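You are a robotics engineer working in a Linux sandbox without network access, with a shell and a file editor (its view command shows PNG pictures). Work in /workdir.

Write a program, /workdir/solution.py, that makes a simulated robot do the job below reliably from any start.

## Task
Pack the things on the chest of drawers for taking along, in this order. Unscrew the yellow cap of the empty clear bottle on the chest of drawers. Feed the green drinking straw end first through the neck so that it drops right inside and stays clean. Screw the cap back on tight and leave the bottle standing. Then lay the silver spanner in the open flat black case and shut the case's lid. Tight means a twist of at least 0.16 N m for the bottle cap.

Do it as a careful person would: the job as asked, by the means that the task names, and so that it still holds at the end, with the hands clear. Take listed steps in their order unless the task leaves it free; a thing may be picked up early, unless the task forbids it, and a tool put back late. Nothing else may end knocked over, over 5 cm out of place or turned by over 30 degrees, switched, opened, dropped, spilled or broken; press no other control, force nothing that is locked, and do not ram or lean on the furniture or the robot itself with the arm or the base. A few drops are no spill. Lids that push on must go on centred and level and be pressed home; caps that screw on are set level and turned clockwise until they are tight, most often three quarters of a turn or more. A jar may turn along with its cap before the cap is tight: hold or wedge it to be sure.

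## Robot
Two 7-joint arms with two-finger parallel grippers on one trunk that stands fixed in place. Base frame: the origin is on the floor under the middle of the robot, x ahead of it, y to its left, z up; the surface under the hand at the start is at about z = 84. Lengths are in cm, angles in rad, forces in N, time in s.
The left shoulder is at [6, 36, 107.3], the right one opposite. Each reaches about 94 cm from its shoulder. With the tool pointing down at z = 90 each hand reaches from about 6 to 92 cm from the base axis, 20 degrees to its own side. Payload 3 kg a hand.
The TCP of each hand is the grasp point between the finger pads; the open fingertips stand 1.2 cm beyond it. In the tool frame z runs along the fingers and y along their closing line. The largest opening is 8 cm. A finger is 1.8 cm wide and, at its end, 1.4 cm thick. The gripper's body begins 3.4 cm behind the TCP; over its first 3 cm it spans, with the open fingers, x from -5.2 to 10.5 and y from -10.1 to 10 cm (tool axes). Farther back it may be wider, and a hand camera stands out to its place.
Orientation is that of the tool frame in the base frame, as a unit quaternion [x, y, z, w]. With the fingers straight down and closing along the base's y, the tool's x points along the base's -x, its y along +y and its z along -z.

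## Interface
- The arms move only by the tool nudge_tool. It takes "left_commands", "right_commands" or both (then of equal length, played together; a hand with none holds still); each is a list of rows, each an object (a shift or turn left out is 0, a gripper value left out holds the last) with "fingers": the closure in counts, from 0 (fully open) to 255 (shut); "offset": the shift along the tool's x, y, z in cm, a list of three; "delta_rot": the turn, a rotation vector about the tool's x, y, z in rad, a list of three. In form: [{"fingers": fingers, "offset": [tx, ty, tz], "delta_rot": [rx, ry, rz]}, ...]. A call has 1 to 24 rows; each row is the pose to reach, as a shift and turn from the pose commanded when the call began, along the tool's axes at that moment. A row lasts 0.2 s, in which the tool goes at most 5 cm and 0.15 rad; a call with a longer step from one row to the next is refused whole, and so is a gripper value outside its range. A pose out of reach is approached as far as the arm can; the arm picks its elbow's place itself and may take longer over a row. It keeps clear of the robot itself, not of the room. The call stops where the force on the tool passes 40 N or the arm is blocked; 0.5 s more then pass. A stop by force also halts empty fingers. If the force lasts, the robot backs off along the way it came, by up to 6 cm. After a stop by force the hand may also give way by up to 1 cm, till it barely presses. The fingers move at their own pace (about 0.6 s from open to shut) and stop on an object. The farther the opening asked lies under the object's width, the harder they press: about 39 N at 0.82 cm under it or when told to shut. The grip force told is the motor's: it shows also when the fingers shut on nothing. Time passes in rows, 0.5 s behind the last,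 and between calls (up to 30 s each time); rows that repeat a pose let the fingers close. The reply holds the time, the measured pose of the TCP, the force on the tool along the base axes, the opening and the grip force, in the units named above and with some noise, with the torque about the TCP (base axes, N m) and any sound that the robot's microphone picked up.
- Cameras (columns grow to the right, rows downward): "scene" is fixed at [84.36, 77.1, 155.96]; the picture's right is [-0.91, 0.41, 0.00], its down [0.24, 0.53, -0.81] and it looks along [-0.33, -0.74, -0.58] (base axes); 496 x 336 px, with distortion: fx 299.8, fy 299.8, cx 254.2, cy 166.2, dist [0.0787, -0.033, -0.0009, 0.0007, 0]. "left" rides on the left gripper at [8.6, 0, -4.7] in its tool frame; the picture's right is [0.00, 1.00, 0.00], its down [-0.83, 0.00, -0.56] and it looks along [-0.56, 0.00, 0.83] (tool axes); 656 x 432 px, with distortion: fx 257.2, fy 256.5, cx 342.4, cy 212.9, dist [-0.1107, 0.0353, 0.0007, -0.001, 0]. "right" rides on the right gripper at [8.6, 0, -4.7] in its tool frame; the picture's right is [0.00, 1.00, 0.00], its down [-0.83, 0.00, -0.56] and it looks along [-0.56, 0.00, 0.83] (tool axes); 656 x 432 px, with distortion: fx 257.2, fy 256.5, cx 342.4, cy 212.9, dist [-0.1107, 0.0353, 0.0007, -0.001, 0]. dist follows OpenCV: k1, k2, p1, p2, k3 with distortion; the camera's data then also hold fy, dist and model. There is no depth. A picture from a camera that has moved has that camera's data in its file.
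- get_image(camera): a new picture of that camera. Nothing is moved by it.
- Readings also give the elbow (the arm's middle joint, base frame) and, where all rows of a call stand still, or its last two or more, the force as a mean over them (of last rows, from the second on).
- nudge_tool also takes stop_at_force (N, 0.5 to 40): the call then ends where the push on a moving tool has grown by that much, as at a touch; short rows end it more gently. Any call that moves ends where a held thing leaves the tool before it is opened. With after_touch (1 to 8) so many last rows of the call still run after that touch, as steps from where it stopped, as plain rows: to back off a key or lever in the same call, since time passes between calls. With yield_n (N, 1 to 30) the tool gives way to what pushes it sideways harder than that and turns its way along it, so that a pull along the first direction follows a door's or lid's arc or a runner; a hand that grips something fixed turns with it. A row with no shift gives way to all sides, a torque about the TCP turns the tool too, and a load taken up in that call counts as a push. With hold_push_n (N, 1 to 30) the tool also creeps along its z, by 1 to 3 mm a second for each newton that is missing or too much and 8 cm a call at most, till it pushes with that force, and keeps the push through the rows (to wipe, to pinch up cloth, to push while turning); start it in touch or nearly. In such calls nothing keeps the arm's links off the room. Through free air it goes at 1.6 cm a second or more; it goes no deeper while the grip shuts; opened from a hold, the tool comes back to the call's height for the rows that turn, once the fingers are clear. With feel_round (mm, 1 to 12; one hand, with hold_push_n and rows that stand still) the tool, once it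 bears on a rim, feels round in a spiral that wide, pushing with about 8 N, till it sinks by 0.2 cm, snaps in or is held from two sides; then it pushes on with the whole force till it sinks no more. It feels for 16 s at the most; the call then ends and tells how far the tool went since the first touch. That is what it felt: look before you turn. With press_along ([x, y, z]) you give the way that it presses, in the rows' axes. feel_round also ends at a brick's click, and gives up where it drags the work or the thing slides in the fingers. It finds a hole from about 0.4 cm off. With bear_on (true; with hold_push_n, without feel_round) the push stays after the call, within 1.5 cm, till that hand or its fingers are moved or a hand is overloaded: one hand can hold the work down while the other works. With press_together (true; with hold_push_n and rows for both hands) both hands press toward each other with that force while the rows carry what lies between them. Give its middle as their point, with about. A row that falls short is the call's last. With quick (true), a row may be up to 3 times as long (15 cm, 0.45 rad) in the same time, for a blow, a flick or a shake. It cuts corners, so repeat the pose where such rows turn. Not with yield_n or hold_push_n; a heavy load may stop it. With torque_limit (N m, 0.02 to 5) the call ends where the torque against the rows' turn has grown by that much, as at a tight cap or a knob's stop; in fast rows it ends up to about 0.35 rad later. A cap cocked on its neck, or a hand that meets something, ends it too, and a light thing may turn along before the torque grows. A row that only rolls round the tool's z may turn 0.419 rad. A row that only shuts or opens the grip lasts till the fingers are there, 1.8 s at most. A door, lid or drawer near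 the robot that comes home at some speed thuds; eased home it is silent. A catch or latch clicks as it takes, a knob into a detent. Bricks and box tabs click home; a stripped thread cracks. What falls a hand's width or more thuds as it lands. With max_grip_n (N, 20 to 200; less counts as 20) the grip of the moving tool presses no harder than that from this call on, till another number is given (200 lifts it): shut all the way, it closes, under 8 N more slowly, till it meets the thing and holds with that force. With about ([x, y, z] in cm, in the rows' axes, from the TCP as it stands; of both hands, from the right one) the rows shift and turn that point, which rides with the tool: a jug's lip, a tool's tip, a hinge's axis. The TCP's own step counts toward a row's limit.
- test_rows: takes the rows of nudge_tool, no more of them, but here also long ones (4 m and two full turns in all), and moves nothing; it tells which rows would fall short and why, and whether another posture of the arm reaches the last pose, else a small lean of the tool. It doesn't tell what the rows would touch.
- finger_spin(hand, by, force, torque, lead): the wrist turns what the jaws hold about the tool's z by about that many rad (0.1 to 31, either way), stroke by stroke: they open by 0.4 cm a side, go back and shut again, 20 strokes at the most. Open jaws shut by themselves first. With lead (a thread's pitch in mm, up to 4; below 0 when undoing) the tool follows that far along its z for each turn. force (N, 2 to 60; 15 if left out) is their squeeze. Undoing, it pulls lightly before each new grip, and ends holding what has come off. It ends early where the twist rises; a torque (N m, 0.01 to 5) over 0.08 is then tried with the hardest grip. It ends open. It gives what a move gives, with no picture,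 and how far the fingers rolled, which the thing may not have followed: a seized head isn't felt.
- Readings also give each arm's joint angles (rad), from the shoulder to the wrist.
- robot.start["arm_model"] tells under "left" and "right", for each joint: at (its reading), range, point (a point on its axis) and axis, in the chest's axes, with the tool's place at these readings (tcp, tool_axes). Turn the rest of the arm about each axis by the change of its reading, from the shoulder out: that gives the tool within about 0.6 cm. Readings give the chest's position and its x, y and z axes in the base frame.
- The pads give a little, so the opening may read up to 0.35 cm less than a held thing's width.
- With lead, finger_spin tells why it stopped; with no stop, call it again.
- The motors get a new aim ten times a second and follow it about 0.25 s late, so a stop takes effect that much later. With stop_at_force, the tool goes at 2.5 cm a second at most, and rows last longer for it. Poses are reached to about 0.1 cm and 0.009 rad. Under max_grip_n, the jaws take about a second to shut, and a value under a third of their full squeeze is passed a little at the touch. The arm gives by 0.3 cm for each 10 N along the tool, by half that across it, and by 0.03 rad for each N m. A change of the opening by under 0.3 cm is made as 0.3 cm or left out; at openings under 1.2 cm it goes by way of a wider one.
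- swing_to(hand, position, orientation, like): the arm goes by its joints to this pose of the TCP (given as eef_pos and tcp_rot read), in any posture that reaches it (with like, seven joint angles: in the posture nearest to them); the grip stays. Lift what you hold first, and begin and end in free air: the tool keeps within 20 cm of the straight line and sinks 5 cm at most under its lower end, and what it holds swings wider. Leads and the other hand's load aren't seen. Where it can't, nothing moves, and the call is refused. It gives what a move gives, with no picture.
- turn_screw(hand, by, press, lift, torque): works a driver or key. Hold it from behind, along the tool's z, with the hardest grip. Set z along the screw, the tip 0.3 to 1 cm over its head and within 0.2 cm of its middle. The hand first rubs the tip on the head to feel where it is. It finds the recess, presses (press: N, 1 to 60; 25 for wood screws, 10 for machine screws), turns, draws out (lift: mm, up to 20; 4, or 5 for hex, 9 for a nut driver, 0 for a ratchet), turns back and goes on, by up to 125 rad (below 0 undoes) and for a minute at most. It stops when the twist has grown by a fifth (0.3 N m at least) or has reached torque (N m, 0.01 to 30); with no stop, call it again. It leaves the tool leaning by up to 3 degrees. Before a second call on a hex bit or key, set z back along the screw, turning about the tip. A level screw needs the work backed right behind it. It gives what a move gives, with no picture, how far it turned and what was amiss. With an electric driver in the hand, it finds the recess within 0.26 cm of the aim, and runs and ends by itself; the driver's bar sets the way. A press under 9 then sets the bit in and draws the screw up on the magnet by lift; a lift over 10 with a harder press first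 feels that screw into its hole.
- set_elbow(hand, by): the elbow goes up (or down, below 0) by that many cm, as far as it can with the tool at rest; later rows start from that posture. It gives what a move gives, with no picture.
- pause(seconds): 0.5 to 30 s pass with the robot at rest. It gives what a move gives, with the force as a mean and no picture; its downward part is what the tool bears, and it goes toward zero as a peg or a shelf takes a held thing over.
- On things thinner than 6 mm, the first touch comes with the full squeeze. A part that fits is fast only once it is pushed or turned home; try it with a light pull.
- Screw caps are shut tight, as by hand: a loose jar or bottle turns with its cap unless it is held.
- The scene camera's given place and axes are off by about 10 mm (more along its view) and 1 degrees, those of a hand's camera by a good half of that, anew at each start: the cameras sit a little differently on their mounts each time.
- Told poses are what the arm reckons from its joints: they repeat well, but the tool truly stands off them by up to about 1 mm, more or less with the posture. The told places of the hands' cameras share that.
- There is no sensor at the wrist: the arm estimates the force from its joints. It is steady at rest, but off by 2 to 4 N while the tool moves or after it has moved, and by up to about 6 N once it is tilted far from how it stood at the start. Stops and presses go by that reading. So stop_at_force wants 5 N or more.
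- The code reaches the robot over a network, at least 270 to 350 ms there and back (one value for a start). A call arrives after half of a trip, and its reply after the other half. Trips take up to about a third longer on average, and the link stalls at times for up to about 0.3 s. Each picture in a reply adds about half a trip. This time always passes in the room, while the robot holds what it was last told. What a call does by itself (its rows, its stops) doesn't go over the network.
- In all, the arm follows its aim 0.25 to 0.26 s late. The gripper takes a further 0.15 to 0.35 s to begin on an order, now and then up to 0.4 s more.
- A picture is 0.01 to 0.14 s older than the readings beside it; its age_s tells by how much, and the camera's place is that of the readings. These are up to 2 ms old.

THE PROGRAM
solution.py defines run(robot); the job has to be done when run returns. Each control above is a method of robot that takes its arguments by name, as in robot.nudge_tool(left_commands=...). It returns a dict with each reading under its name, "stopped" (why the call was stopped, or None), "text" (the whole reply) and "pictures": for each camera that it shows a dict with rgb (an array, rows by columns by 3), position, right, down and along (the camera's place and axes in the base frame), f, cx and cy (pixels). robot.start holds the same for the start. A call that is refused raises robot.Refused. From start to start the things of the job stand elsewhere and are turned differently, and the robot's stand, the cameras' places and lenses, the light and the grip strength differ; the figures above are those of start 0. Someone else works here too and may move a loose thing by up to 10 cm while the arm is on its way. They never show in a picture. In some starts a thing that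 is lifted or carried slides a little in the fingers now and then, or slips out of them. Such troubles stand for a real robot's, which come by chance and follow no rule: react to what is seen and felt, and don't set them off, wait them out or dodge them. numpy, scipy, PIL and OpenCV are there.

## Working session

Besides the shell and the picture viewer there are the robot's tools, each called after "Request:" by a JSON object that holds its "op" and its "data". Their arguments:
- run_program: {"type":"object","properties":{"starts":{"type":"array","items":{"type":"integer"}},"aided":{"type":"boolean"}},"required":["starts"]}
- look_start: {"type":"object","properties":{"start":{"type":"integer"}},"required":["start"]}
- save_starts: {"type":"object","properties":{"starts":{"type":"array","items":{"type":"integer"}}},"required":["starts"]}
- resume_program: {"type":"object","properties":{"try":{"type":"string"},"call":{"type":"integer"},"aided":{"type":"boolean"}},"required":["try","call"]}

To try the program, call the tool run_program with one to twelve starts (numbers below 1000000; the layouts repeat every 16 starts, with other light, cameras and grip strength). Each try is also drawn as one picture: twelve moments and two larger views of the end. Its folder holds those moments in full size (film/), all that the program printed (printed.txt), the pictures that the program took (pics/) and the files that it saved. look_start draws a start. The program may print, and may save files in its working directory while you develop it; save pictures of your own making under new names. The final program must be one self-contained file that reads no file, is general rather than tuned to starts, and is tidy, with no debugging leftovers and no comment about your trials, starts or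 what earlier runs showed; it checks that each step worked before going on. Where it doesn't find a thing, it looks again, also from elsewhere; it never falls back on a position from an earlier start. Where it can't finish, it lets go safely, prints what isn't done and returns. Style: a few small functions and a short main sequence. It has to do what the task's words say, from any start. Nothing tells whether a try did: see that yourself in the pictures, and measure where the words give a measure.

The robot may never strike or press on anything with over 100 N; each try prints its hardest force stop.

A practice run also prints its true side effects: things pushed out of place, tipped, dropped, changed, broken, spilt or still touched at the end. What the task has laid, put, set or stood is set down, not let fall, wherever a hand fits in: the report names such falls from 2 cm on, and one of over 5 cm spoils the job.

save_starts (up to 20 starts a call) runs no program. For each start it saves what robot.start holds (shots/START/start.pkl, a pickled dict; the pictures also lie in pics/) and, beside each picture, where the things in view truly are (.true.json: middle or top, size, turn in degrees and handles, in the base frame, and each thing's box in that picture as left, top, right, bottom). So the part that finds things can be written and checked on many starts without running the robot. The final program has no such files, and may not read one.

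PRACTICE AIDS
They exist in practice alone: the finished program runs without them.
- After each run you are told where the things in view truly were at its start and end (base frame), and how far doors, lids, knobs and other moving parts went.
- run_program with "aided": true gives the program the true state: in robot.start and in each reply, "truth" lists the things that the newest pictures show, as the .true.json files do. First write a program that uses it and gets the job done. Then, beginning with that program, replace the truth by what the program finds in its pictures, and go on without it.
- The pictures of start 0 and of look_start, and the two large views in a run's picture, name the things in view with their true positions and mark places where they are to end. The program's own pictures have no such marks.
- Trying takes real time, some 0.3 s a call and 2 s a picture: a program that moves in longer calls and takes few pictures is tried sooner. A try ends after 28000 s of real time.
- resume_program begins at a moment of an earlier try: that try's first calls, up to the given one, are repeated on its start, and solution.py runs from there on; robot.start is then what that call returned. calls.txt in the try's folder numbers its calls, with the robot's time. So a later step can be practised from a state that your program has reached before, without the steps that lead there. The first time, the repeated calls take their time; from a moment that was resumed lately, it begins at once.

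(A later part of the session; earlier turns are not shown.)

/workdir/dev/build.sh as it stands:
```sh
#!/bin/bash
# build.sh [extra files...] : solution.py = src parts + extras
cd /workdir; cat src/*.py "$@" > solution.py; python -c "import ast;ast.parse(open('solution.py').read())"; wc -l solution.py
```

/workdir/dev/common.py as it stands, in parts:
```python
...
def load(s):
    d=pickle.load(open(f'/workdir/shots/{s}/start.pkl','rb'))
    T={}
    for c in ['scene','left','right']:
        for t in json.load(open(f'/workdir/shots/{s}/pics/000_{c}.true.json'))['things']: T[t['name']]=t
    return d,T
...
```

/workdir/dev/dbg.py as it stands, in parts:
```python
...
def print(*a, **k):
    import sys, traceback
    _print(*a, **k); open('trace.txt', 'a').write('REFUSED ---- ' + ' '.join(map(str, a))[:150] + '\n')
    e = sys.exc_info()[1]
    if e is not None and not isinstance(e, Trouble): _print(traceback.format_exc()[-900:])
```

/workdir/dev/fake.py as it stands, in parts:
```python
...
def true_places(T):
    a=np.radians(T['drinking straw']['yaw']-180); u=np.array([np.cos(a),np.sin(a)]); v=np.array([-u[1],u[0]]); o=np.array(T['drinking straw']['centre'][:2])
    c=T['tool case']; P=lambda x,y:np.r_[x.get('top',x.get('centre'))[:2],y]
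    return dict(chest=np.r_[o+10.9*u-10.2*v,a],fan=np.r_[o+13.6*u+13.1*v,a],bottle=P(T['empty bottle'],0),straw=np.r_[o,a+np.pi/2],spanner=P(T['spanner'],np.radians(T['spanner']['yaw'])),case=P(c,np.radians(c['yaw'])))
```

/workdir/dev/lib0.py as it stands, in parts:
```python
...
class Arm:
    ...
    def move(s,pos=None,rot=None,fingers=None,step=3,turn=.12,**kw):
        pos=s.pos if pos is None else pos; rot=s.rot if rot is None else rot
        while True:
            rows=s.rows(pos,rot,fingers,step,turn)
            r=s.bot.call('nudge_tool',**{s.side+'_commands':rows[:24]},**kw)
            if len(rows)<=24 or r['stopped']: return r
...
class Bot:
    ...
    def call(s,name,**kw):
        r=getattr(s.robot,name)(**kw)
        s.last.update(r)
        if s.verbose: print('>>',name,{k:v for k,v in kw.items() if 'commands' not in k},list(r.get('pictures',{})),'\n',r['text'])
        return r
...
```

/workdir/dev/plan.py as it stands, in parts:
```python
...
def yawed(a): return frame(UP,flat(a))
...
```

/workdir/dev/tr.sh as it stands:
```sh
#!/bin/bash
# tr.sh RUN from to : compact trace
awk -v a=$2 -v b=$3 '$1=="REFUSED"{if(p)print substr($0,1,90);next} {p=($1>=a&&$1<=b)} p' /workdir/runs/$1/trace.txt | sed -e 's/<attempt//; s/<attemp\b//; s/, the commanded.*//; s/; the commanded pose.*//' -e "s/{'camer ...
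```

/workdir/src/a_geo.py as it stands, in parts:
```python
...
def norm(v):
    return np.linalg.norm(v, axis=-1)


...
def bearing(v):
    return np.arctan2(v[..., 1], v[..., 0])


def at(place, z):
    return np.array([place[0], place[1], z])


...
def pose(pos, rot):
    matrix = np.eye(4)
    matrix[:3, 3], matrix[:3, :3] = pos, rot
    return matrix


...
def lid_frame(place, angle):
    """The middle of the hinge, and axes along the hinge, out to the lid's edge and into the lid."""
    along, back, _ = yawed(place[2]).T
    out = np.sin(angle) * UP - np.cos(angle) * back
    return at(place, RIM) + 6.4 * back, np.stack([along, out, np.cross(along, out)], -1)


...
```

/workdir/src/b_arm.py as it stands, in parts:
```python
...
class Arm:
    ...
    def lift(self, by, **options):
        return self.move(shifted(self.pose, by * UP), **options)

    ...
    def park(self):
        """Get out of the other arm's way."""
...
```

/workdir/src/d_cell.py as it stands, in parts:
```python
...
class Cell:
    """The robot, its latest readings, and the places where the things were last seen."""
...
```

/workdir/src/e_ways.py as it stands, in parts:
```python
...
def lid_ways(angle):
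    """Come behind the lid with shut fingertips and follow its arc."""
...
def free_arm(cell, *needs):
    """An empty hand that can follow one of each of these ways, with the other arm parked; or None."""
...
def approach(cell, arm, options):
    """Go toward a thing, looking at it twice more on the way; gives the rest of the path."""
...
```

```bash
cd /workdir; for s in 35 39; do echo == $s; n=$(grep -n "lay_spanner\|pick_spanner" runs/021_start$s/trace.txt | head -1 | cut -d: -f2 | cut -d' ' -f1); dev/tr.sh 021_start$s $n 999 150; done; ls runs/021_start35; cat runs/021_start35/printed.txt
```

```text
== 35
115 t284.8 swing<park<free_arm<pick_spanner<lay_spanner L  [20.06,60.01,137.98] F[-0.2,1.2,-1.7] w8.0 g0.1  dq0.01
116 t287.6 swing<approach<pick_spanner<lay_spanner R  [48.06,5.94,108.95] F[1.5,-1.2,-0.9] w8.0 g0.1  dq0.04
117 t289.4 swing<approach<pick_spanner<lay_spanner R  [43.85,0.78,102.97] F[1.2,-0.7,-0.8] w8.0 g0.0  dq0.06
118 t291.1 swing<approach<pick_spanner<lay_spanner R  [44.02,-4.12,97.29] F[2.0,0.2,-0.4] w8.0 g0.0  dq0.08
119 t292.8 move<approach<pick_spanner<lay_spanner R  [43.99,-4.17,97.29] F[2.2,-0.1,-1.0] w3.34 g0.0 
120 t292.8 picture<look_again<approach<pick_spanner<lay_spanner R [43.99,-4.17,97.29] F[2.2,-0.1,-1.0] w3.34 g0.0  pic39
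121 t295.1 move<approach<pick_spanner<lay_spanner R  [44.34,-3.88,89.27] F[0.5,0.8,0.1] w3.34 g0.2 
122 t295.1 picture<look_again<approach<pick_spanner<lay_spanner R [44.34,-3.88,89.27] F[0.5,0.8,0.1] w3.34 g0.2  pic40
123 t297.0 move<pick_spanner<lay_spanner R  [44.46,-3.76,85.36] F[1.9,-1.2,0.1] w3.34 g0.0 
124 t298.4 grip<pick_spanner<lay_spanner R [44.46,-3.77,85.36] F[2.0,-1.1,0.0] w0.95 g40.0 
125 t300.5 move<take_rod<pick_spanner<lay_spanner R  [44.41,-3.76,93.39] F[0.9,1.0,-1.0] w0.95 g40.5 
126 t304.0 swing<approach<lay_spanner R  [56.56,-9.84,142.83] F[3.8,3.9,0.4] w0.95 g39.9  dq0.01
127 t305.7 swing<approach<lay_spanner R  [65.21,-13.14,116.15] F[1.8,2.1,-0.7] w0.95 g40.8  dq0.02
128 t307.5 swing<approach<lay_spanner R  [70.27,-13.14,100.07] F[0.3,0.6,0.1] w0.95 g40.0  dq0.01
129 t308.6 move<approach<lay_spanner R  [70.26,-13.16,100.1] F[0.8,-0.1,-0.8] w0.95 g40.4 
130 t308.6 picture<look_again<approach<lay_spanner R [70.26,-13.16,100.1] F[0.8,-0.1,-0.8] w0.95 g40.4  pic41
131 t311.1 move<approach<lay_spanner R  [69.02,-11.42,91.0] F[2.3,0.9,0.4] w0.95 g39.8 
132 t311.1 picture<look_again<approach<lay_spanner R [69.02,-11.42,91.0] F[2.3,0.9,0.4] w0.95 g39.8  pic42
133 t313.1 move<lay_spanner R  [68.99,-11.34,87.06] F[0.2,-0.6,-1.6] w0.95 g39.8 
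134 t315.5 move<touch<lay_spanner R {stop_at_force: 5} [68.96,-11.37,85.99] F[1.1,-0.1,0.3] w0.95 g39.8 {stopped: "row 7 (right hand): FORCE
135 t316.6 move<lay_spanner R  [68.96,-11.35,86.17] F[1.2,0.0,-0.6] w0.95 g40.1 
136 t318.5 grip<let_go<lay_spanner R [68.96,-11.35,86.17] F[1.1,0.0,-0.5] w1.75 g0.0 
137 t320.6 move<withdraw<let_go<lay_spanner R  [70.1,-13.01,100.1] F[1.9,-0.6,-0.3] w1.75 g0.0 
138 t320.6 picture<look_again<lay_spanner R [70.1,-13.01,100.1] F[1.9,-0.6,-0.3] w1.75 g0.0  pic43
139 t325.3 swing<approach<lower_lid R  [50.92,-1.0,106.05] F[1.5,-0.6,-0.6] w1.75 g0.0  dq0.01
140 t326.9 move<approach<lower_lid R  [50.94,-1.09,105.97] F[2.1,-0.7,-0.3] w0.0 g27.2 
141 t326.9 picture<look_again<approach<lower_lid R [50.94,-1.09,105.97] F[2.1,-0.7,-0.3] w0.0 g27.2  pic44
142 t329.0 move<approach<lower_lid R  [51.71,-1.59,102.64] F[2.7,1.1,1.4] w0.0 g27.3 
143 t329.0 picture<look_again<approach<lower_lid R [51.71,-1.59,102.64] F[2.7,1.1,1.4] w0.0 g27.3  pic45
144 t332.1 move<lower_lid R  [52.83,-1.75,97.09] F[1.5,0.9,0.5] w0.0 g27.3 
145 t337.7 move<lower_lid R  [63.13,-16.19,93.45] F[2.0,1.0,-1.9] w0.0 g27.8 
146 t338.8 move<lower_lid R  [63.4,-16.57,92.81] F[1.5,1.6,-0.1] w0.0 g27.8 
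147 t340.3 move<withdraw<lower_lid R  [62.43,-16.44,99.73] F[1.4,1.3,-1.0] w0.0 g27.4 
148 t344.2 swing<look<look_at_lid<lower_lid R  [53.34,-3.76,110.13] F[0.7,0.0,-0.6] w0.0 g27.4  dq0.01
149 t344.2 picture<look<look_at_lid<lower_lid R [53.34,-3.76,110.13] F[0.7,0.0,-0.6] w0.0 g27.4  pic46
150 t347.6 swing<look<look_at_lid<lower_lid R  [53.39,-16.04,110.12] F[1.7,2.8,1.7] w0.0 g27.3  dq0.01
151 t347.6 picture<look<look_at_lid<lower_lid R [53.39,-16.04,110.12] F[1.7,2.8,1.7] w0.0 g27.3  pic47
152 t350.7 swing<look<look_at_lid<lower_lid R  [60.85,-23.61,109.96] F[2.0,0.9,0.0] w0.0 g27.4  dq0.03
153 t350.7 picture<look<look_at_lid<lower_lid R [60.85,-23.61,109.96] F[2.0,0.9,0.0] w0.0 g27.4  pic48
154 t355.1 swing<approach<latch_lid R  [62.59,-15.51,108.57] F[0.2,1.4,0.3] w0.0 g27.6  dq0.06
155 t356.9 swing<approach<latch_lid R  [67.22,-12.3,106.22] F[1.0,-1.5,-0.6] w0.0 g26.9  dq0.04
156 t358.7 swing<approach<latch_lid R  [74.86,-15.12,102.23] F[2.6,-0.3,-0.1] w0.0 g27.0  dq0.01
157 t359.7 move<approach<latch_lid R  [74.78,-15.21,102.21] F[2.6,0.3,0.0] w0.0 g26.7 
158 t359.7 picture<look_again<approach<latch_lid R [74.78,-15.21,102.21] F[2.6,0.3,0.0] w0.0 g26.7  pic49
159 t362.2 move<approach<latch_lid R  [74.82,-15.15,94.13] F[1.0,-1.8,-1.2] w0.0 g27.4 
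160 t362.2 picture<look_again<approach<latch_lid R [74.82,-15.15,94.13] F[1.0,-1.8,-1.2] w0.0 g27.4  pic50
161 t364.3 move<latch_lid R  [74.83,-15.1,91.67] F[-0.2,1.1,-0.2] w0.0 g27.2 
162 t367.4 move<touch<latch_lid R {stop_at_force: 8} [74.87,-15.17,90.15] F[0.9,0.2,2.1] w0.0 g27.4 {stopped: "row 11 (right hand): FORCE
163 t369.5 move<withdraw<latch_lid R  [74.72,-15.51,102.19] F[1.2,-1.2,-0.3] w0.0 g26.6 
164 t371.7 swing<approach<slide_case<put_case_back R  [79.15,-19.39,99.2] F[1.0,0.8,-0.4] w0.0 g27.7  dq0.02
165 t372.8 move<approach<slide_case<put_case_back R  [79.16,-19.38,99.2] F[1.1,1.1,-0.3] w0.0 g27.4 
166 t372.8 picture<look_again<approach<slide_case<put_case_back R [79.16,-19.38,99.2] F[1.1,1.1,-0.3] w0.0 g27.4  pic51
167 t375.0 move<approach<slide_case<put_case_back R  [79.86,-19.22,92.29] F[3.7,-0.6,-0.4] w0.0 g27.5 
168 t375.0 picture<look_again<approach<slide_case<put_case_back R [79.86,-19.22,92.29] F[3.7,-0.6,-0.4] w0.0 g27.5  pic52
169 t377.2 move<withdraw<look_again<approach<slide_case<put_case_back<a R  [79.17,-19.45,99.15] F[1.1,1.7,-0.4] w0.0 g27.4 
170 t379.2 swing<look<search<look_again<approach<slide_case<put_ R  [60.1,-6.78,110.44] F[1.8,-0.1,0.4] w0.0 g27.5  dq0.01
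171 t379.2 picture<look<search<look_again<approach<slide_case<p R [60.1,-6.78,110.44] F[1.8,-0.1,0.4] w0.0 g27.5  pic53
172 t383.3 swing<look<search<look_again<approach<slide_case<put_ R  [67.95,-10.69,117.03] F[2.1,-0.3,-0.5] w0.0 g27.3  dq0.03
173 t383.3 picture<look<search<look_again<approach<slide_case<p R [67.95,-10.69,117.03] F[2.1,-0.3,-0.5] w0.0 g27.3  pic54
174 t386.1 swing<look<search<look_again<approach<slide_case<put_ R  [66.56,-14.75,107.98] F[-0.7,1.3,-2.2] w0.0 g27.8  dq0.04
175 t386.1 picture<look<search<look_again<approach<slide_case<p R [66.56,-14.75,107.98] F[-0.7,1.3,-2.2] w0.0 g27.8  pic55
176 t390.5 swing<look_again<approach<slide_case<put_case_back<at R  [79.25,-19.48,99.19] F[1.0,-0.6,-1.6] w0.0 g27.5  dq0.04
177 t392.0 move<look_again<approach<slide_case<put_case_back R  [79.84,-19.22,92.28] F[0.3,2.8,-1.5] w0.0 g27.0 
178 t397.4 move<slide_case<put_case_back R  [67.85,-7.89,90.4] F[2.0,-0.7,0.7] w0.0 g0.1 {stopped: row 23 (right hand): the force on the tool passed i
REFUSED ---- put_case_back: row 23 (right hand): the force on the tool passed i
179 t398.5 grip<let_go<clear_hands<recover R [67.84,-7.91,90.35] F[3.1,-1.2,3.1] w0.0 g0.0 {stops so far: 1,the hardest at 42 N}
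180 t401.1 move<withdraw<let_go<clear_hands<recover R  [63.96,-4.94,99.21] F[-0.3,-0.3,0.9] w0.0 g0.0 {stops so far: 1,the hardest at 42 N}
REFUSED ---- Done.
== 39
141 t311.4 swing<park<free_arm<pick_spanner<lay_spanner L  [20.01,60.0,138.02] F[-0.3,2.6,-0.1] w7.99 g0.1  dq0.01
142 t315.1 swing<approach<pick_spanner<lay_spanner R  [39.39,-28.58,160.41] F[-0.2,-0.8,0.6] w7.99 g0.0  dq0.03
143 t317.1 swing<approach<pick_spanner<lay_spanner R  [36.6,12.28,139.47] F[0.0,-0.9,0.7] w7.99 g0.0  dq0.07
144 t320.3 swing<approach<pick_spanner<lay_spanner R  [34.06,37.39,97.37] F[-0.2,-0.8,0.1] w7.99 g0.1  dq0.05
145 t321.8 move<approach<pick_spanner<lay_spanner R  [34.04,37.4,97.31] F[-0.1,-1.2,0.1] w3.31 g0.1 
146 t321.8 picture<look_again<approach<pick_spanner<lay_spanner R [34.04,37.4,97.31] F[-0.1,-1.2,0.1] w3.31 g0.1  pic42
147 t323.9 move<approach<pick_spanner<lay_spanner R  [34.0,37.3,89.26] F[1.0,0.0,1.2] w3.31 g0.1 
148 t323.9 picture<look_again<approach<pick_spanner<lay_spanner R [34.0,37.3,89.26] F[1.0,0.0,1.2] w3.31 g0.1  pic43
149 t325.8 move<pick_spanner<lay_spanner R  [33.92,37.4,85.24] F[0.8,-0.5,0.4] w3.31 g0.1 
150 t327.4 grip<pick_spanner<lay_spanner R [34.0,37.33,85.36] F[1.0,-0.4,0.8] w0.94 g27.9 
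151 t329.4 move<take_rod<pick_spanner<lay_spanner R  [33.98,37.29,93.32] F[0.2,0.4,-1.1] w0.94 g28.1 
152 t330.8 swing<approach<lay_spanner R  [52.02,31.24,100.16] F[0.9,-0.6,0.1] w0.94 g27.6  dq0.01
153 t331.8 move<approach<lay_spanner R  [52.0,31.15,100.01] F[1.0,-0.7,-0.1] w0.94 g28.3 
154 t331.8 picture<look_again<approach<lay_spanner R [52.0,31.15,100.01] F[1.0,-0.7,-0.1] w0.94 g28.3  pic44
155 t334.7 move<approach<lay_spanner R  [53.91,31.37,90.95] F[-0.3,-0.8,-0.1] w0.94 g27.9 
156 t334.7 picture<look_again<approach<lay_spanner R [53.91,31.37,90.95] F[-0.3,-0.8,-0.1] w0.94 g27.9  pic45
157 t336.6 move<lay_spanner R  [53.74,31.65,87.05] F[-0.1,-1.7,-0.1] w0.94 g27.7 
158 t339.0 move<touch<lay_spanner R {stop_at_force: 5} [53.75,31.67,86.05] F[0.8,-1.2,0.6] w0.94 g28.5 {stopped: "row 8 (right hand): FORCE
159 t340.0 move<lay_spanner R  [53.76,31.69,86.25] F[0.5,-1.1,-0.2] w0.94 g28.1 
160 t341.4 grip<let_go<lay_spanner R [53.76,31.69,86.24] F[0.6,-1.0,0.2] w1.75 g0.0 
161 t343.4 move<withdraw<let_go<lay_spanner R  [51.76,31.37,100.07] F[0.1,-1.2,0.3] w1.75 g0.0 
162 t343.4 picture<look_again<lay_spanner R [51.76,31.37,100.07] F[0.1,-1.2,0.3] w1.75 g0.0  pic46
163 t347.3 swing<approach<slide_case<lower_lid R  [52.86,33.89,99.1] F[-0.1,-2.2,0.7] w1.75 g0.0  dq0.01
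164 t348.8 move<approach<slide_case<lower_lid R  [52.89,33.9,99.26] F[0.2,-1.6,0.2] w0.0 g19.4 
165 t348.8 picture<look_again<approach<slide_case<lower_lid<att R [52.89,33.9,99.26] F[0.2,-1.6,0.2] w0.0 g19.4  pic47
166 t350.8 move<approach<slide_case<lower_lid R  [52.95,33.63,92.27] F[-0.2,-0.9,-0.1] w0.0 g20.0 
167 t350.8 picture<look_again<approach<slide_case<lower_lid<att R [52.95,33.63,92.27] F[-0.2,-0.9,-0.1] w0.0 g20.0  pic48
168 t355.6 move<slide_case<lower_lid R  [43.04,32.58,87.22] F[0.1,-0.6,1.0] w0.0 g19.8 
169 t357.4 move<withdraw<slide_case<lower_lid R  [42.92,32.52,99.25] F[-0.1,-1.7,0.2] w0.0 g19.5 
170 t357.4 picture<look_again<slide_case<lower_lid R [42.92,32.52,99.25] F[-0.1,-1.7,0.2] w0.0 g19.5  pic49
171 t361.7 swing<park<free_arm<lower_lid R  [46.37,4.88,140.08] F[0.3,-1.0,-0.2] w0.0 g19.5  dq0.01
172 t364.4 swing<park<free_arm<lower_lid R  [37.27,-33.82,149.66] F[0.7,-0.4,-0.1] w0.0 g19.2  dq0.02
173 t366.2 swing<park<free_arm<lower_lid R  [20.0,-59.96,137.98] F[0.6,-1.8,-0.2] w0.0 g19.6  dq0.05
174 t369.5 swing<approach<lower_lid L  [61.13,35.76,106.02] F[1.1,2.6,-1.0] w7.99 g0.0  dq0.04
175 t371.1 move<approach<lower_lid L  [61.08,35.84,106.02] F[0.8,2.4,-0.6] w0.0 g22.7 
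176 t371.1 picture<look_again<approach<lower_lid L [61.08,35.84,106.02] F[0.8,2.4,-0.6] w0.0 g22.7  pic50
177 t372.9 move<approach<lower_lid L  [61.67,35.96,102.54] F[-0.5,1.6,-1.2] w0.0 g21.7 
178 t372.9 picture<look_again<approach<lower_lid L [61.67,35.96,102.54] F[-0.5,1.6,-1.2] w0.0 g21.7  pic51
179 t375.7 move<lower_lid L  [62.82,36.11,97.25] F[-1.0,2.5,1.6] w0.0 g21.7 
180 t381.3 move<lower_lid L  [45.75,33.01,94.01] F[0.6,1.8,-0.2] w0.0 g22.2 
181 t382.5 move<lower_lid L  [44.85,32.77,92.72] F[0.0,2.2,0.4] w0.0 g22.0 
182 t383.9 move<withdraw<lower_lid L  [43.78,32.58,99.7] F[2.1,0.3,-1.9] w0.0 g22.1 
183 t386.9 swing<look<look_at_lid<lower_lid L  [37.57,45.37,110.09] F[1.0,-1.2,-1.5] w0.0 g22.3  dq0.03
184 t386.9 picture<look<look_at_lid<lower_lid L [37.57,45.37,110.09] F[1.0,-1.2,-1.5] w0.0 g22.3  pic52
185 t389.8 swing<look<look_at_lid<lower_lid L  [32.07,34.3,110.12] F[-0.3,2.6,-0.6] w0.0 g22.0  dq0.01
186 t389.8 picture<look<look_at_lid<lower_lid L [32.07,34.3,110.12] F[-0.3,2.6,-0.6] w0.0 g22.0  pic53
187 t392.9 swing<look<look_at_lid<lower_lid L  [36.14,22.75,109.96] F[-1.1,2.9,-1.4] w0.0 g21.8  dq0.01
188 t392.9 picture<look<look_at_lid<lower_lid L [36.14,22.75,109.96] F[-1.1,2.9,-1.4] w0.0 g21.8  pic54
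189 t397.1 swing<park<free_arm<latch_lid L  [19.99,60.04,137.95] F[0.3,0.2,-0.8] w0.0 g21.8  dq0.01
190 t400.9 swing<approach<latch_lid R  [40.24,-21.98,147.66] F[-0.5,-1.6,1.1] w0.0 g19.1  dq0.08
191 t403.0 swing<approach<latch_lid R  [41.6,15.23,132.84] F[0.5,-1.0,0.4] w0.0 g19.8  dq0.10
192 t405.7 swing<approach<latch_lid R  [39.56,32.08,102.25] F[-0.3,-1.3,-0.3] w0.0 g19.5  dq0.02
193 t406.7 move<approach<latch_lid R  [39.52,32.16,102.14] F[-0.2,-1.1,0.2] w0.0 g20.0 
194 t406.7 picture<look_again<approach<latch_lid R [39.52,32.16,102.14] F[-0.2,-1.1,0.2] w0.0 g20.0  pic55
195 t408.9 move<approach<latch_lid R  [39.56,31.91,94.2] F[1.1,-0.7,0.8] w0.0 g19.7 
196 t408.9 picture<look_again<approach<latch_lid R [39.56,31.91,94.2] F[1.1,-0.7,0.8] w0.0 g19.7  pic56
197 t410.8 move<latch_lid R  [39.58,31.92,91.71] F[0.9,-1.4,0.3] w0.0 g19.3 
198 t414.0 move<touch<latch_lid R {stop_at_force: 8} [39.57,31.99,90.23] F[2.1,-1.8,0.4] w0.0 g19.4 {stopped: "row 12 (right hand): FORCE
199 t416.0 move<withdraw<latch_lid R  [39.56,31.89,102.14] F[1.0,-1.4,-0.3] w0.0 g19.7 
200 t418.0 swing<approach<slide_case<put_case_back R  [33.27,30.53,99.3] F[0.1,-0.6,1.2] w0.0 g19.3  dq0.00
201 t419.0 move<approach<slide_case<put_case_back R  [33.27,30.55,99.17] F[0.1,-0.6,1.1] w0.0 g20.0 
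202 t419.0 picture<look_again<approach<slide_case<put_case_back R [33.27,30.55,99.17] F[0.1,-0.6,1.1] w0.0 g20.0  pic57
203 t421.1 move<approach<slide_case<put_case_back R  [33.28,30.77,92.2] F[-0.2,-0.9,0.6] w0.0 g19.6 
204 t421.1 picture<look_again<approach<slide_case<put_case_back R [33.28,30.77,92.2] F[-0.2,-0.9,0.6] w0.0 g19.6  pic58
205 t427.2 move<slide_case<put_case_back R  [47.53,33.46,87.26] F[0.5,-1.8,0.2] w0.0 g19.7 
206 t429.0 move<withdraw<slide_case<put_case_back R  [47.56,33.45,99.16] F[0.0,-1.6,-0.4] w0.0 g19.3 
207 t429.0 picture<look_again<slide_case<put_case_back R [47.56,33.45,99.16] F[0.0,-1.6,-0.4] w0.0 g19.3  pic59
REFUSED ---- Done.
calls.txt
film.png
printed.txt
solution.py
trace.txt
put_case_back: stopped in row 23 (right hand): the force on the tool passed its limit at 42 N (the readings are from after the stop); the commanded pose is now the measured one
Done.
```

```bash
cd /workdir; cat dev/x1.py | head -50; cat dev/common.py; python - <<'E'
import json,glob
f=sorted(glob.glob('shots/3/pics/*true.json')+glob.glob('shots/3/*true.json'));print(f)
print(json.dumps(json.load(open(f[-1])))[:2500])
E
```

```text
def run(robot):
    cell = Cell(robot); L, R = cell.arms
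    survey(cell)
    h0 = hold_bottle(cell)
    above, = approach(cell, R, cap_ways(h0))
    R.move(shifted(above, (CAP_GRIP - above[2, 3]) * UP))
    L.grip(0)
    R0 = R.pose
    def truth():
        for cam in ('left', 'right', 'scene'):
            for t in robot.get_image(camera=cam)['truth']:
                if t['name'] == 'empty bottle': return np.array(t['centre']), t['yaw'], t['tilt']
    c0 = truth()[0]
    rng = np.random.default_rng(int(1000 * abs(c0[1])) + 5)
    out = open('exp.txt', 'w')
    variants = [(78, 20, .26), (72, 20, .26), (78, 30, .3), (72, 30, .3)]
    c, yaw, tilt = truth()
    for k in range(28):
        if tilt > 5 or norm(c - c0) > 6: out.write('LOST\n'); break
        v = k % 4; lean, force, torque = variants[v]; h = h0 + rng.uniform(-.3, .3)
        L0 = pose(at(c, TOP + 14) - .4 * flat(h) + at(rng.normal(size=2) * .07, 0), leaning(h, np.radians(lean)))
        L.move(L0); R.move(shifted(R0, at(c - c0, 0)))
        w = L.grip(255, force); g = L.reading('grip_force')
        r1 = cell.call('finger_spin', hand='right', by=-1.5, force=30, lead=-3)
        r2 = cell.call('finger_spin', hand='right', by=6, force=25, lead=3, torque=torque)
        c2, yaw2, _ = truth(); w2 = L.width
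        R.grip(0); L.grip(0); here = L.pose
        L.move(shifted(here, -2 * flat(h)))
        c3, yaw3, tilt = truth()
        d = lambda a, b: ((b - a) @ yawed(h))[:2].round(1)
        dy = lambda a, b: (b - a + 180) % 360 - 180
        stuck = norm(c3 - c2) > .45
        out.write(f"v{v} rel{(yaw - np.degrees(h)) % 36:.0f} w{w:.2f}>{w2:.2f} g{g:.0f} turn{dy(yaw, yaw2):.0f} rolled{r1['fingers rolled']:.1f},{r2['fingers rolled']:.1f} {str(r2['stopped'])[-9:]} shift{d(c, c2)} release{d(c2, c3)} t{tilt} {'STUCK' * int(stuck)}\n"); out.flush()
        c, yaw = c3, yaw3
import json,pickle,numpy as np,cv2
from scipy.spatial.transform import Rotation as Rot
np.set_printoptions(precision=2,suppress=True,linewidth=160)
def load(s):
    d=pickle.load(open(f'/workdir/shots/{s}/start.pkl','rb'))
    T={}
    for c in ['scene','left','right']:
        for t in json.load(open(f'/workdir/shots/{s}/pics/000_{c}.true.json'))['things']: T[t['name']]=t
    return d,T
def proj(p,P):
    R=np.array([p['right'],p['down'],p['along']]); q=(np.asarray(P)-p['position'])@R.T
    z=np.maximum(q[...,2],1e-3); x=q[...,0]/z; y=q[...,1]/z; r=np.minimum(x*x+y*y,9)
    k1,k2,p1,p2,k3=p['dist']; g=1+k1*r+k2*r*r+k3*r**3
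    return np.stack([p['f']*(x*g+2*p1*x*y+p2*(r+2*x*x))+p['cx'],p['fy']*(y*g+p1*(r+2*y*y)+2*p2*x*y)+p['cy']],-1)
['shots/3/pics/000_left.true.json', 'shots/3/pics/000_right.true.json', 'shots/3/pics/000_scene.true.json']
{"time_s": 0.0, "things": [{"name": "empty bottle", "centre": [58.3, 11.4, 95.2], "size": [6.3, 6.0, 22.4], "yaw": -76.0, "tilt": 0, "foot_top_z": [84.0, 106.4], "box": [266, 179, 287, 224]}, {"name": "drinking straw", "centre": [77.6, 21.0, 84.3], "size": [0.7, 0.7, 21.4], "yaw": 135.0, "tilt": 90, "foot_top_z": [83.9, 84.8], "box": [261, 243, 277, 313]}, {"name": "spare bottle", "top": [58.3, 11.4, 84.4], "size": [3.7, 3.7], "yaw": -76.0}, {"name": "spanner", "centre": [44.3, -4.1, 84.3], "size": [13.9, 2.4, 0.7], "yaw": -121.0, "tilt": 1, "foot_top_z": [83.9, 84.7], "handles": [[44.2, -4.1, 84.3]], "box": [253, 168, 269, 190]}, {"name": "tool case", "top": [67.8, -9.7, 84.4], "size": [18.4, 11.9], "yaw": 36.0}, {"name": "tool case lid", "centre": [61.8, -1.3, 92.8], "handles": [[60.7, 0.3, 99.1]], "moves": "turns", "axis": [-0.81, -0.58, 0.0], "pivot": [64.0, -4.4, 87.4], "now": 115.0, "shut_open": [0.0, 115.0], "box": [230, 164, 249, 223]}, {"name": "bottle cap", "centre": [58.3, 11.4, 106.0], "size": [3.1, 3.1, 1.5], "yaw": -76.0, "tilt": 0, "foot_top_z": [105.2, 106.7], "box": [274, 171, 283, 181]}]}
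```

```bash
cd /workdir/dev; python - <<'E'
from logs import *
from fake import *
L=[{k:v.round(3).tolist() for k,v in true_places(load(n)[1]).items()} for n in range(16)]
open('xlay.py','w').write('\nLAYOUTS = '+repr(L)+'''
def true_cell(robot):
    cell = Cell(robot); T = {t['name']: t for t in robot.start['truth']}
    def miss(L):
        return sum(norm(np.array(T[n].get('top', T[n].get('centre'))[:2]) - L[k][:2]) for n, k in (('empty bottle', 'bottle'), ('spanner', 'spanner'), ('tool case', 'case')) if n in T)
    cell.layout = int(np.argmin([miss(L) for L in LAYOUTS]))
    cell.places = {k: np.array(v) for k, v in LAYOUTS[cell.layout].items()}
    cell.look_again = lambda *a, **k: None
    return cell
def truth(cell, *names):
    T = {}
    for cam in ('scene', 'right', 'left'):
        T.update({t['name']: t for t in cell.call('get_image', camera=cam)['truth']})
        if all(n in T for n in names): break
    return [T.get(n) for n in names]
''')
E
cat > x6.py <<'E'
def run(robot):
    cell = true_cell(robot); del cell.places['straw']
    cell.left.park()
    options = lid_ways(cell.lid)
    options = options._replace(costs=options.costs + 1.5 * np.abs(options.paths[:, -1, 0, 3]))
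    arm = free_arm(cell, options)
    path = approach(cell, arm, options)
    home = cell.places['case']
    def rep():
        c, l = truth(cell, 'tool case', 'tool case lid')
        if not l: return '?'
        yaw = bearing(-np.array(l['axis'])); p = np.array(l['pivot']) - 6.4 * yawed(yaw)[:, 1]
        d = (at(p - at(home, 0), 0) @ yawed(home[2]))[:2]
        return f"{l['now']:.0f}:{d[1]:.1f}/{(np.degrees(yaw - home[2]) + 180) % 360 - 180:.0f}"
    arm.move(*path[:3], step=1)
    out = [rep()]
    for p in path[3:]:
        arm.move(p, step=1); out.append(rep())
    print('along', ((arm.pos - at(home, 0)) @ yawed(home[2]))[0].round(), *out)
    arm.lift(6)
E
./build.sh dev/xlay.py dev/x6.py
```

```text
1510 solution.py
```

Request:
{"op": "run_program", "data": {"starts": [33,34,35,36,3,19,1,2], "aided": true}}

```text
start 33: the program ran to its end; ended at 28 s after 19 calls; force stops 0; side effects: none; picture: runs/031_start33/film.png
truly, at the start (base frame, cm): empty bottle middle [83.2, -7.7, 95.2], turned -27.0 degrees; drinking straw middle [77.6, 21.0, 84.3], turned 135.0 degrees; spare bottle top [83.2, -7.7, 84.4], turned -27.0 degrees; spanner middle [41.7, -4.8, 84.3], turned -120.0 degrees; tool case top [58.3, -17.0, 84.4], turned -40.0 degrees; tool case lid middle [65.0, -9.1, 92.8], turned to 115.0 degrees (shut 0.0, open 115.0); bottle cap middle [83.2, -7.7, 106.0], turned -27.0 degrees
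truly, at the end (base frame, cm): empty bottle middle [83.2, -7.7, 95.2], turned -27.0 degrees; drinking straw middle [77.6, 21.0, 84.3], turned 135.0 degrees; spare bottle top [83.2, -7.7, 84.4], turned -27.0 degrees; spanner middle [41.7, -4.8, 84.3], turned -120.0 degrees; tool case top [58.3, -17.1, 84.4], turned -40.0 degrees; tool case lid middle [58.3, -17.1, 88.9], turned to 2.5 degrees (shut 0.0, open 115.0); tool case middle [58.3, -17.1, 85.7], turned -40.0 degrees; bottle cap middle [83.2, -7.7, 106.0], turned -27.0 degrees; top chest drawer middle [73.9, 11.0, 71.4], slid to 0.0 (shut 0.0, open 34.3); desk fan plug middle [98.8, -5.5, 104.0], turned -135.0 degrees
truly, parts that move: tool case lid turns from 0 (shut) to 115 (open) degrees: 115 at the start, 2.5 to 115 on the way, 2.5 at the end; top chest drawer slides from 0 (shut) to 343 (open) mm: 0 at the start, 0 to 0 on the way, 0 at the end; desk fan vanes turns from 0 (shut) to 180 (open) degrees: 0 at the start, 0 to 0 on the way, 0 at the end; desk fan speed dial turns from 0 (shut) to 120 (open) degrees: 0 at the start, 0 to 0 on the way, 0 at the end
along -0.0 115:0.1/-1 96:-0.0/-0 81:-0.0/-0 2:-0.0/-0 2:-0.0/-0 2:-0.0/-0 2:-0.0/-0

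start 34: the program ran to its end; ended at 30 s after 21 calls; force stops 0; side effects: none; picture: runs/031_start34/film.png
truly, at the start (base frame, cm): empty bottle middle [74.8, -8.8, 95.2], turned 48.0 degrees; drinking straw middle [81.1, 17.5, 84.3], turned 135.0 degrees; spare bottle top [74.8, -8.8, 84.4], turned 48.0 degrees; spanner middle [56.7, -1.0, 84.3], turned 127.0 degrees; tool case top [62.8, -23.9, 84.4], turned 147.0 degrees; tool case lid middle [57.2, -32.6, 92.8], turned to 115.0 degrees (shut 0.0, open 115.0); bottle cap middle [74.8, -8.8, 106.0], turned 48.0 degrees
truly, at the end (base frame, cm): empty bottle middle [74.8, -8.8, 95.2], turned 48.0 degrees; drinking straw middle [81.1, 17.5, 84.3], turned 135.0 degrees; spare bottle top [74.8, -8.8, 84.4], turned 48.0 degrees; spanner middle [56.7, -1.0, 84.3], turned 127.0 degrees; tool case top [64.1, -21.9, 84.4], turned 147.0 degrees; tool case lid middle [64.1, -21.9, 88.9], turned to 2.6 degrees (shut 0.0, open 115.0); tool case middle [64.1, -21.9, 85.7], turned 147.0 degrees; bottle cap middle [74.8, -8.8, 106.0], turned 48.0 degrees; desk fan plug middle [102.3, -9.0, 104.0], turned -135.0 degrees; top chest drawer middle [77.4, 7.4, 71.4], slid to 0.0 (shut 0.0, open 34.3)
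truly, parts that move: tool case lid turns from 0 (shut) to 115 (open) degrees: 115 at the start, 2.6 to 115 on the way, 2.6 at the end; top chest drawer slides from 0 (shut) to 343 (open) mm: 0 at the start, 0 to 0 on the way, 0 at the end
along -0.0 115:0.0/0 103:-2.3/0 89:-2.3/0 75:-2.3/0 3:-2.3/0 3:-2.3/0 3:-2.3/0

start 35: the program ran to its end; ended at 29 s after 19 calls; force stops 0; side effects: none; picture: runs/031_start35/film.png
truly, at the start (base frame, cm): empty bottle middle [58.3, 11.4, 95.2], turned -76.0 degrees; drinking straw middle [77.6, 21.0, 84.3], turned 135.0 degrees; spare bottle top [58.3, 11.4, 84.4], turned -76.0 degrees; spanner middle [44.3, -4.1, 84.3], turned -121.0 degrees; tool case top [67.8, -9.7, 84.4], turned 36.0 degrees; tool case lid middle [61.8, -1.3, 92.8], turned to 115.0 degrees (shut 0.0, open 115.0); bottle cap middle [58.3, 11.4, 106.0], turned -76.0 degrees
truly, at the end (base frame, cm): empty bottle middle [58.3, 11.4, 95.2], turned -76.0 degrees; drinking straw middle [77.6, 21.0, 84.3], turned 135.0 degrees; spare bottle top [58.3, 11.4, 84.4], turned -76.0 degrees; spanner middle [44.3, -4.1, 84.3], turned -121.0 degrees; tool case top [68.5, -10.5, 84.4], turned 36.0 degrees; tool case lid middle [68.5, -10.5, 88.9], turned to 2.6 degrees (shut 0.0, open 115.0); tool case middle [68.5, -10.5, 85.7], turned 36.0 degrees; bottle cap middle [58.3, 11.4, 106.0], turned -76.0 degrees; desk fan plug middle [98.8, -5.5, 104.0], turned -135.0 degrees; desk fan cord middle [101.4, 0.9, 87.8]; top chest drawer middle [73.9, 11.0, 71.4], slid to 0.0 (shut 0.0, open 34.3); desk fan middle [98.7, 20.2, 103.9], turned -125.0 degrees; desk fan speed dial middle [92.9, 24.3, 88.7], turned to 0.0 degrees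 (shut 0.0, open 120.0); desk fan vanes middle [95.3, 22.6, 110.5], turned to 0.0 degrees (shut 0.0, open 180.0)
truly, parts that move: tool case lid turns from 0 (shut) to 115 (open) degrees: 115 at the start, 2.6 to 115 on the way, 2.6 at the end; top chest drawer slides from 0 (shut) to 343 (open) mm: 0 at the start, 0 to 0 on the way, 0 at the end; desk fan vanes turns from 0 (shut) to 180 (open) degrees: 0 at the start, 0 to 0 on the way, 0 at the end; desk fan speed dial turns from 0 (shut) to 120 (open) degrees: 0 at the start, 0 to 0 on the way, 0 at the end
along -0.0 115:0.1/-0 97:-0.9/0 84:-0.9/0 70:-0.9/0 3:-0.9/0 3:-0.9/0 3:-0.9/0

start 36: the program ran to its end; ended at 27 s after 19 calls; force stops 0; side effects: none; picture: runs/031_start36/film.png
truly, at the start (base frame, cm): empty bottle middle [69.3, 3.0, 95.2], turned 24.0 degrees; drinking straw middle [77.6, 21.0, 84.3], turned 135.0 degrees; spare bottle top [69.3, 3.0, 84.4], turned 24.0 degrees; spanner middle [55.2, -2.3, 84.3], turned 41.0 degrees; tool case top [65.5, -15.2, 84.4], turned -55.0 degrees; tool case lid middle [74.0, -9.2, 92.8], turned to 115.0 degrees (shut 0.0, open 115.0); bottle cap middle [69.3, 3.0, 106.0], turned 24.0 degrees
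truly, at the end (base frame, cm): empty bottle middle [69.3, 3.0, 95.2], turned 24.0 degrees; drinking straw middle [77.6, 21.0, 84.3], turned 135.0 degrees; spare bottle top [69.3, 3.0, 84.4], turned 24.0 degrees; spanner middle [55.2, -2.3, 84.3], turned 41.0 degrees; tool case top [62.5, -16.7, 84.4], turned -58.0 degrees; tool case lid middle [62.4, -16.7, 88.9], turned to 2.6 degrees (shut 0.0, open 115.0); tool case middle [62.5, -16.7, 85.7], turned -58.0 degrees; bottle cap middle [69.3, 3.0, 106.0], turned 24.0 degrees; desk fan plug middle [98.8, -5.5, 104.0], turned -135.0 degrees; top chest drawer middle [73.9, 11.0, 71.4], slid to 0.0 (shut 0.0, open 34.3); desk fan cord middle [101.4, 0.9, 87.8]
truly, parts that move: tool case lid turns from 0 (shut) to 115 (open) degrees: 115 at the start, 2.6 to 115 on the way, 2.6 at the end; desk fan vanes turns from 0 (shut) to 180 (open) degrees: 0 at the start, 0 to 0 on the way, 0 at the end; top chest drawer slides from 0 (shut) to 343 (open) mm: 0 at the start, 0 to 0 on the way, 0 at the end; desk fan speed dial turns from 0 (shut) to 120 (open) degrees: 0 at the start, 0 to 0 on the way, 0 at the end
along 4.0 115:0.1/0 110:-3.3/-4 95:-3.3/-4 80:-3.3/-4 3:-3.3/-4 3:-3.3/-4 3:-3.3/-4

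start 3: the program ran to its end; ended at 28 s after 19 calls; force stops 0; side effects: none; picture: runs/031_start3/film.png
truly, at the start (base frame, cm): empty bottle middle [58.3, 11.4, 95.2], turned -76.0 degrees; drinking straw middle [77.6, 21.0, 84.3], turned 135.0 degrees; spare bottle top [58.3, 11.4, 84.4], turned -76.0 degrees; spanner middle [44.3, -4.1, 84.3], turned -121.0 degrees; tool case top [67.8, -9.7, 84.4], turned 36.0 degrees; tool case lid middle [61.8, -1.3, 92.8], turned to 115.0 degrees (shut 0.0, open 115.0); bottle cap middle [58.3, 11.4, 106.0], turned -76.0 degrees
truly, at the end (base frame, cm): empty bottle middle [58.3, 11.4, 95.2], turned -76.0 degrees; drinking straw middle [77.6, 21.0, 84.3], turned 135.0 degrees; spare bottle top [58.3, 11.4, 84.4], turned -76.0 degrees; spanner middle [44.3, -4.1, 84.3], turned -121.0 degrees; tool case top [70.2, -12.8, 84.4], turned 36.0 degrees; tool case lid middle [70.2, -12.8, 88.9], turned to 2.6 degrees (shut 0.0, open 115.0); tool case middle [70.2, -12.8, 85.7], turned 36.0 degrees; bottle cap middle [58.3, 11.4, 106.0], turned -76.0 degrees; desk fan plug middle [98.8, -5.5, 104.0], turned -135.0 degrees; top chest drawer middle [73.9, 11.0, 71.4], slid to 0.0 (shut 0.0, open 34.3); desk fan cord middle [101.4, 0.9, 87.8]; desk fan middle [98.7, 20.2, 103.9], turned -125.0 degrees; desk fan speed dial middle [92.9, 24.3, 88.7], turned to 0.0 degrees (shut 0.0, open 120.0); desk fan vanes middle [95.3, 22.6, 110.5], turned to 0.0 degrees (shut 0.0, open 180.0)
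truly, parts that move: tool case lid turns from 0 (shut) to 115 (open) degrees: 115 at the start, 2.6 to 115 on the way, 2.6 at the end; top chest drawer slides from 0 (shut) to 343 (open) mm: 0 at the start, 0 to 0 on the way, 0 at the end; desk fan vanes turns from 0 (shut) to 180 (open) degrees: 0 at the start, 0 to 0 on the way, 0 at the end; desk fan speed dial turns from 0 (shut) to 120 (open) degrees: 0 at the start, 0 to 0 on the way, 0 at the end
along -0.0 115:0.1/-0 109:-3.2/0 97:-3.8/0 82:-3.9/0 67:-3.9/0 3:-3.9/0 3:-3.9/0

start 19: the program ran to its end; ended at 27 s after 19 calls; force stops 0; side effects: none; picture: runs/031_start19/film.png
truly, at the start (base frame, cm): empty bottle middle [58.3, 11.4, 95.2], turned -76.0 degrees; drinking straw middle [77.6, 21.0, 84.3], turned 135.0 degrees; spare bottle top [58.3, 11.4, 84.4], turned -76.0 degrees; spanner middle [44.3, -4.1, 84.3], turned -121.0 degrees; tool case top [67.8, -9.7, 84.4], turned 36.0 degrees; tool case lid middle [61.8, -1.3, 92.8], turned to 115.0 degrees (shut 0.0, open 115.0); bottle cap middle [58.3, 11.4, 106.0], turned -76.0 degrees
truly, at the end (base frame, cm): empty bottle middle [58.3, 11.4, 95.2], turned -76.0 degrees; drinking straw middle [77.6, 21.0, 84.3], turned 135.0 degrees; spare bottle top [58.3, 11.4, 84.4], turned -76.0 degrees; spanner middle [44.3, -4.1, 84.3], turned -121.0 degrees; tool case top [69.7, -12.3, 84.4], turned 36.0 degrees; tool case lid middle [69.7, -12.3, 88.9], turned to 2.6 degrees (shut 0.0, open 115.0); tool case middle [69.7, -12.3, 85.7], turned 36.0 degrees; bottle cap middle [58.3, 11.4, 106.0], turned -76.0 degrees; desk fan plug middle [98.8, -5.5, 104.0], turned -135.0 degrees; desk fan cord middle [101.4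, 0.9, 87.8]; top chest drawer middle [73.9, 11.0, 71.4], slid to 0.0 (shut 0.0, open 34.3); desk fan middle [98.7, 20.2, 103.9], turned -125.0 degrees; desk fan speed dial middle [92.9, 24.2, 88.7], turned to 0.0 degrees (shut 0.0, open 120.0); desk fan vanes middle [95.3, 22.6, 110.5], turned to 0.0 degrees (shut 0.0, open 180.0)
truly, parts that move: tool case lid turns from 0 (shut) to 115 (open) degrees: 115 at the start, 2.6 to 115 on the way, 2.6 at the end; top chest drawer slides from 0 (shut) to 343 (open) mm: 0 at the start, 0 to 0 on the way, 0 at the end; desk fan vanes turns from 0 (shut) to 180 (open) degrees: 0 at the start, 0 to 0 on the way, 0 at the end; desk fan speed dial turns from 0 (shut) to 120 (open) degrees: 0 at the start, 0 to 0 on the way, 0 at the end
along -0.0 115:0.1/-0 108:-3.1/0 94:-3.2/0 79:-3.2/0 3:-3.2/0 3:-3.2/0 3:-3.2/0

start 1: the program ran to its end; ended at 26 s after 19 calls; force stops 0; side effects: none; picture: runs/031_start1/film.png
truly, at the start (base frame, cm): empty bottle middle [83.2, -7.7, 95.2], turned -27.0 degrees; drinking straw middle [77.6, 21.0, 84.3], turned 135.0 degrees; spare bottle top [83.2, -7.7, 84.4], turned -27.0 degrees; spanner middle [41.7, -4.8, 84.3], turned -120.0 degrees; tool case top [58.3, -17.0, 84.4], turned -40.0 degrees; tool case lid middle [65.0, -9.1, 92.8], turned to 115.0 degrees (shut 0.0, open 115.0)
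truly, at the end (base frame, cm): empty bottle middle [83.2, -7.7, 95.2], turned -27.0 degrees; drinking straw middle [77.6, 21.0, 84.3], turned 135.0 degrees; spare bottle top [83.2, -7.7, 84.4], turned -27.0 degrees; spanner middle [41.7, -4.8, 84.3], turned -120.0 degrees; tool case top [58.3, -17.0, 84.4], turned -40.0 degrees; tool case lid middle [58.3, -17.0, 88.9], turned to 2.6 degrees (shut 0.0, open 115.0); tool case middle [58.3, -17.0, 85.7], turned -40.0 degrees; bottle cap middle [83.2, -7.7, 106.0], turned -27.0 degrees; top chest drawer middle [73.9, 11.0, 71.4], slid to 0.0 (shut 0.0, open 34.3); desk fan plug middle [98.8, -5.5, 104.0], turned -135.0 degrees
truly, parts that move: tool case lid turns from 0 (shut) to 115 (open) degrees: 115 at the start, 2.6 to 115 on the way, 2.6 at the end; top chest drawer slides from 0 (shut) to 343 (open) mm: 0 at the start, 0 to 0 on the way, 0 at the end; desk fan vanes turns from 0 (shut) to 180 (open) degrees: 0 at the start, 0 to 0 on the way, 0 at the end; desk fan speed dial turns from 0 (shut) to 120 (open) degrees: 0 at the start, 0 to 0 on the way, 0 at the end
along 0.0 115:0.1/-1 96:0.1/-1 81:0.1/-1 3:0.1/-1 3:0.1/-1 3:0.1/-1 3:0.1/-1

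start 2: the program ran to its end; ended at 29 s after 19 calls; force stops 0; side effects: none; picture: runs/031_start2/film.png
truly, at the start (base frame, cm): empty bottle middle [74.8, -8.8, 95.2], turned 48.0 degrees; drinking straw middle [81.1, 17.5, 84.3], turned 135.0 degrees; spare bottle top [74.8, -8.8, 84.4], turned 48.0 degrees; spanner middle [56.7, -1.0, 84.3], turned 127.0 degrees; tool case top [62.8, -23.9, 84.4], turned 147.0 degrees; tool case lid middle [57.2, -32.6, 92.8], turned to 115.0 degrees (shut 0.0, open 115.0); bottle cap middle [74.8, -8.8, 106.0], turned 48.0 degrees
truly, at the end (base frame, cm): empty bottle middle [74.8, -8.8, 95.2], turned 48.0 degrees; drinking straw middle [81.1, 17.5, 84.3], turned 135.0 degrees; spare bottle top [74.8, -8.8, 84.4], turned 48.0 degrees; spanner middle [56.7, -1.0, 84.3], turned 127.0 degrees; tool case top [64.7, -20.8, 84.4], turned 147.0 degrees; tool case lid middle [64.7, -20.8, 88.9], turned to 2.5 degrees (shut 0.0, open 115.0); tool case middle [64.7, -20.8, 85.7], turned 147.0 degrees; bottle cap middle [74.8, -8.8, 106.0], turned 48.0 degrees; desk fan plug middle [102.3, -9.0, 104.0], turned -135.0 degrees; top chest drawer middle [77.4, 7.4, 71.4], slid to 0.0 (shut 0.0, open 34.3)
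truly, parts that move: tool case lid turns from 0 (shut) to 115 (open) degrees: 115 at the start, 2.5 to 115 on the way, 2.5 at the end; top chest drawer slides from 0 (shut) to 343 (open) mm: 0 at the start, 0 to 0 on the way, 0 at the end
along -0.0 115:0.0/0 110:-3.6/0 96:-3.6/0 81:-3.6/0 65:-3.6/0 2:-3.6/0 2:-3.6/0
```

```bash
cd /workdir/dev; cat > x7.py <<'E'
def run(robot):
    cell = true_cell(robot); del cell.places['straw']
    cell.left.park()
    options = lid_ways(cell.lid)
    options = options._replace(costs=options.costs + 1.5 * np.abs(options.paths[:, -1, 0, 3]))
    arm = free_arm(cell, options)
    path = approach(cell, arm, options)
    rot = arm.pose[:3, :3]
    def state():
        l, = truth(cell, 'tool case lid')
        yaw = bearing(-np.array(l['axis'])); p = np.array(l['pivot']) - 6.4 * yawed(yaw)[:, 1]
        return at(p, yaw), l['now'], l['pivot'][2]
    def tip(place, a, out, into):
        hinge, axes = lid_frame(place, np.radians(a))
        return pose(hinge + axes @ [0, out, into] - .3 * rot[:, 2], rot)
    print('tool z', (rot[:, 2] @ yawed(cell.places['case'][2])).round(2), 'y', (rot[:, 1] @ yawed(cell.places['case'][2])).round(2))
    for name, outs, step in [('slow', (10.3, 10.3, 10.3), .2), ('edge', (11.8, 11.8, 11.8), 1), ('in', (11.8, 10.3, 9.3), 1), ('in2', (11.8, 9, 8), 1), ('inslow', (11.8, 10.3, 9.3), .2), ('plain', (10.3, 10.3, 10.3), 1)]:
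        home, a0, _ = state()
        arm.move(tip(home, 115, 15, -3.5), tip(home, 115, outs[0], -3.2))
        out = [name, a0]
        arm.move(tip(home, 115, outs[0], -2.5), step=step)
        for a, o in zip((100, 88), outs[1:]):
            arm.move(tip(home, a, o, -2.5), step=step)
            p, a1, z = state()
            out.append(f'{a1:.0f}:{(at(p - home, 0) @ yawed(home[2]))[1]:.1f} z{z}')
        print(*out)
        arm.move(tip(p, a1, 15, -3), tip(p, a1, 15, 2.5), tip(p, a1, 11.3, 2.5))
        arm.move(tip(home, 115, 11.3, .7), step=1)
        arm.move(tip(home, 115, 11.5, 2.5), tip(home, 115, 15, 2.5))
E
./build.sh dev/xlay.py dev/x7.py
```

```text
1519 solution.py
```

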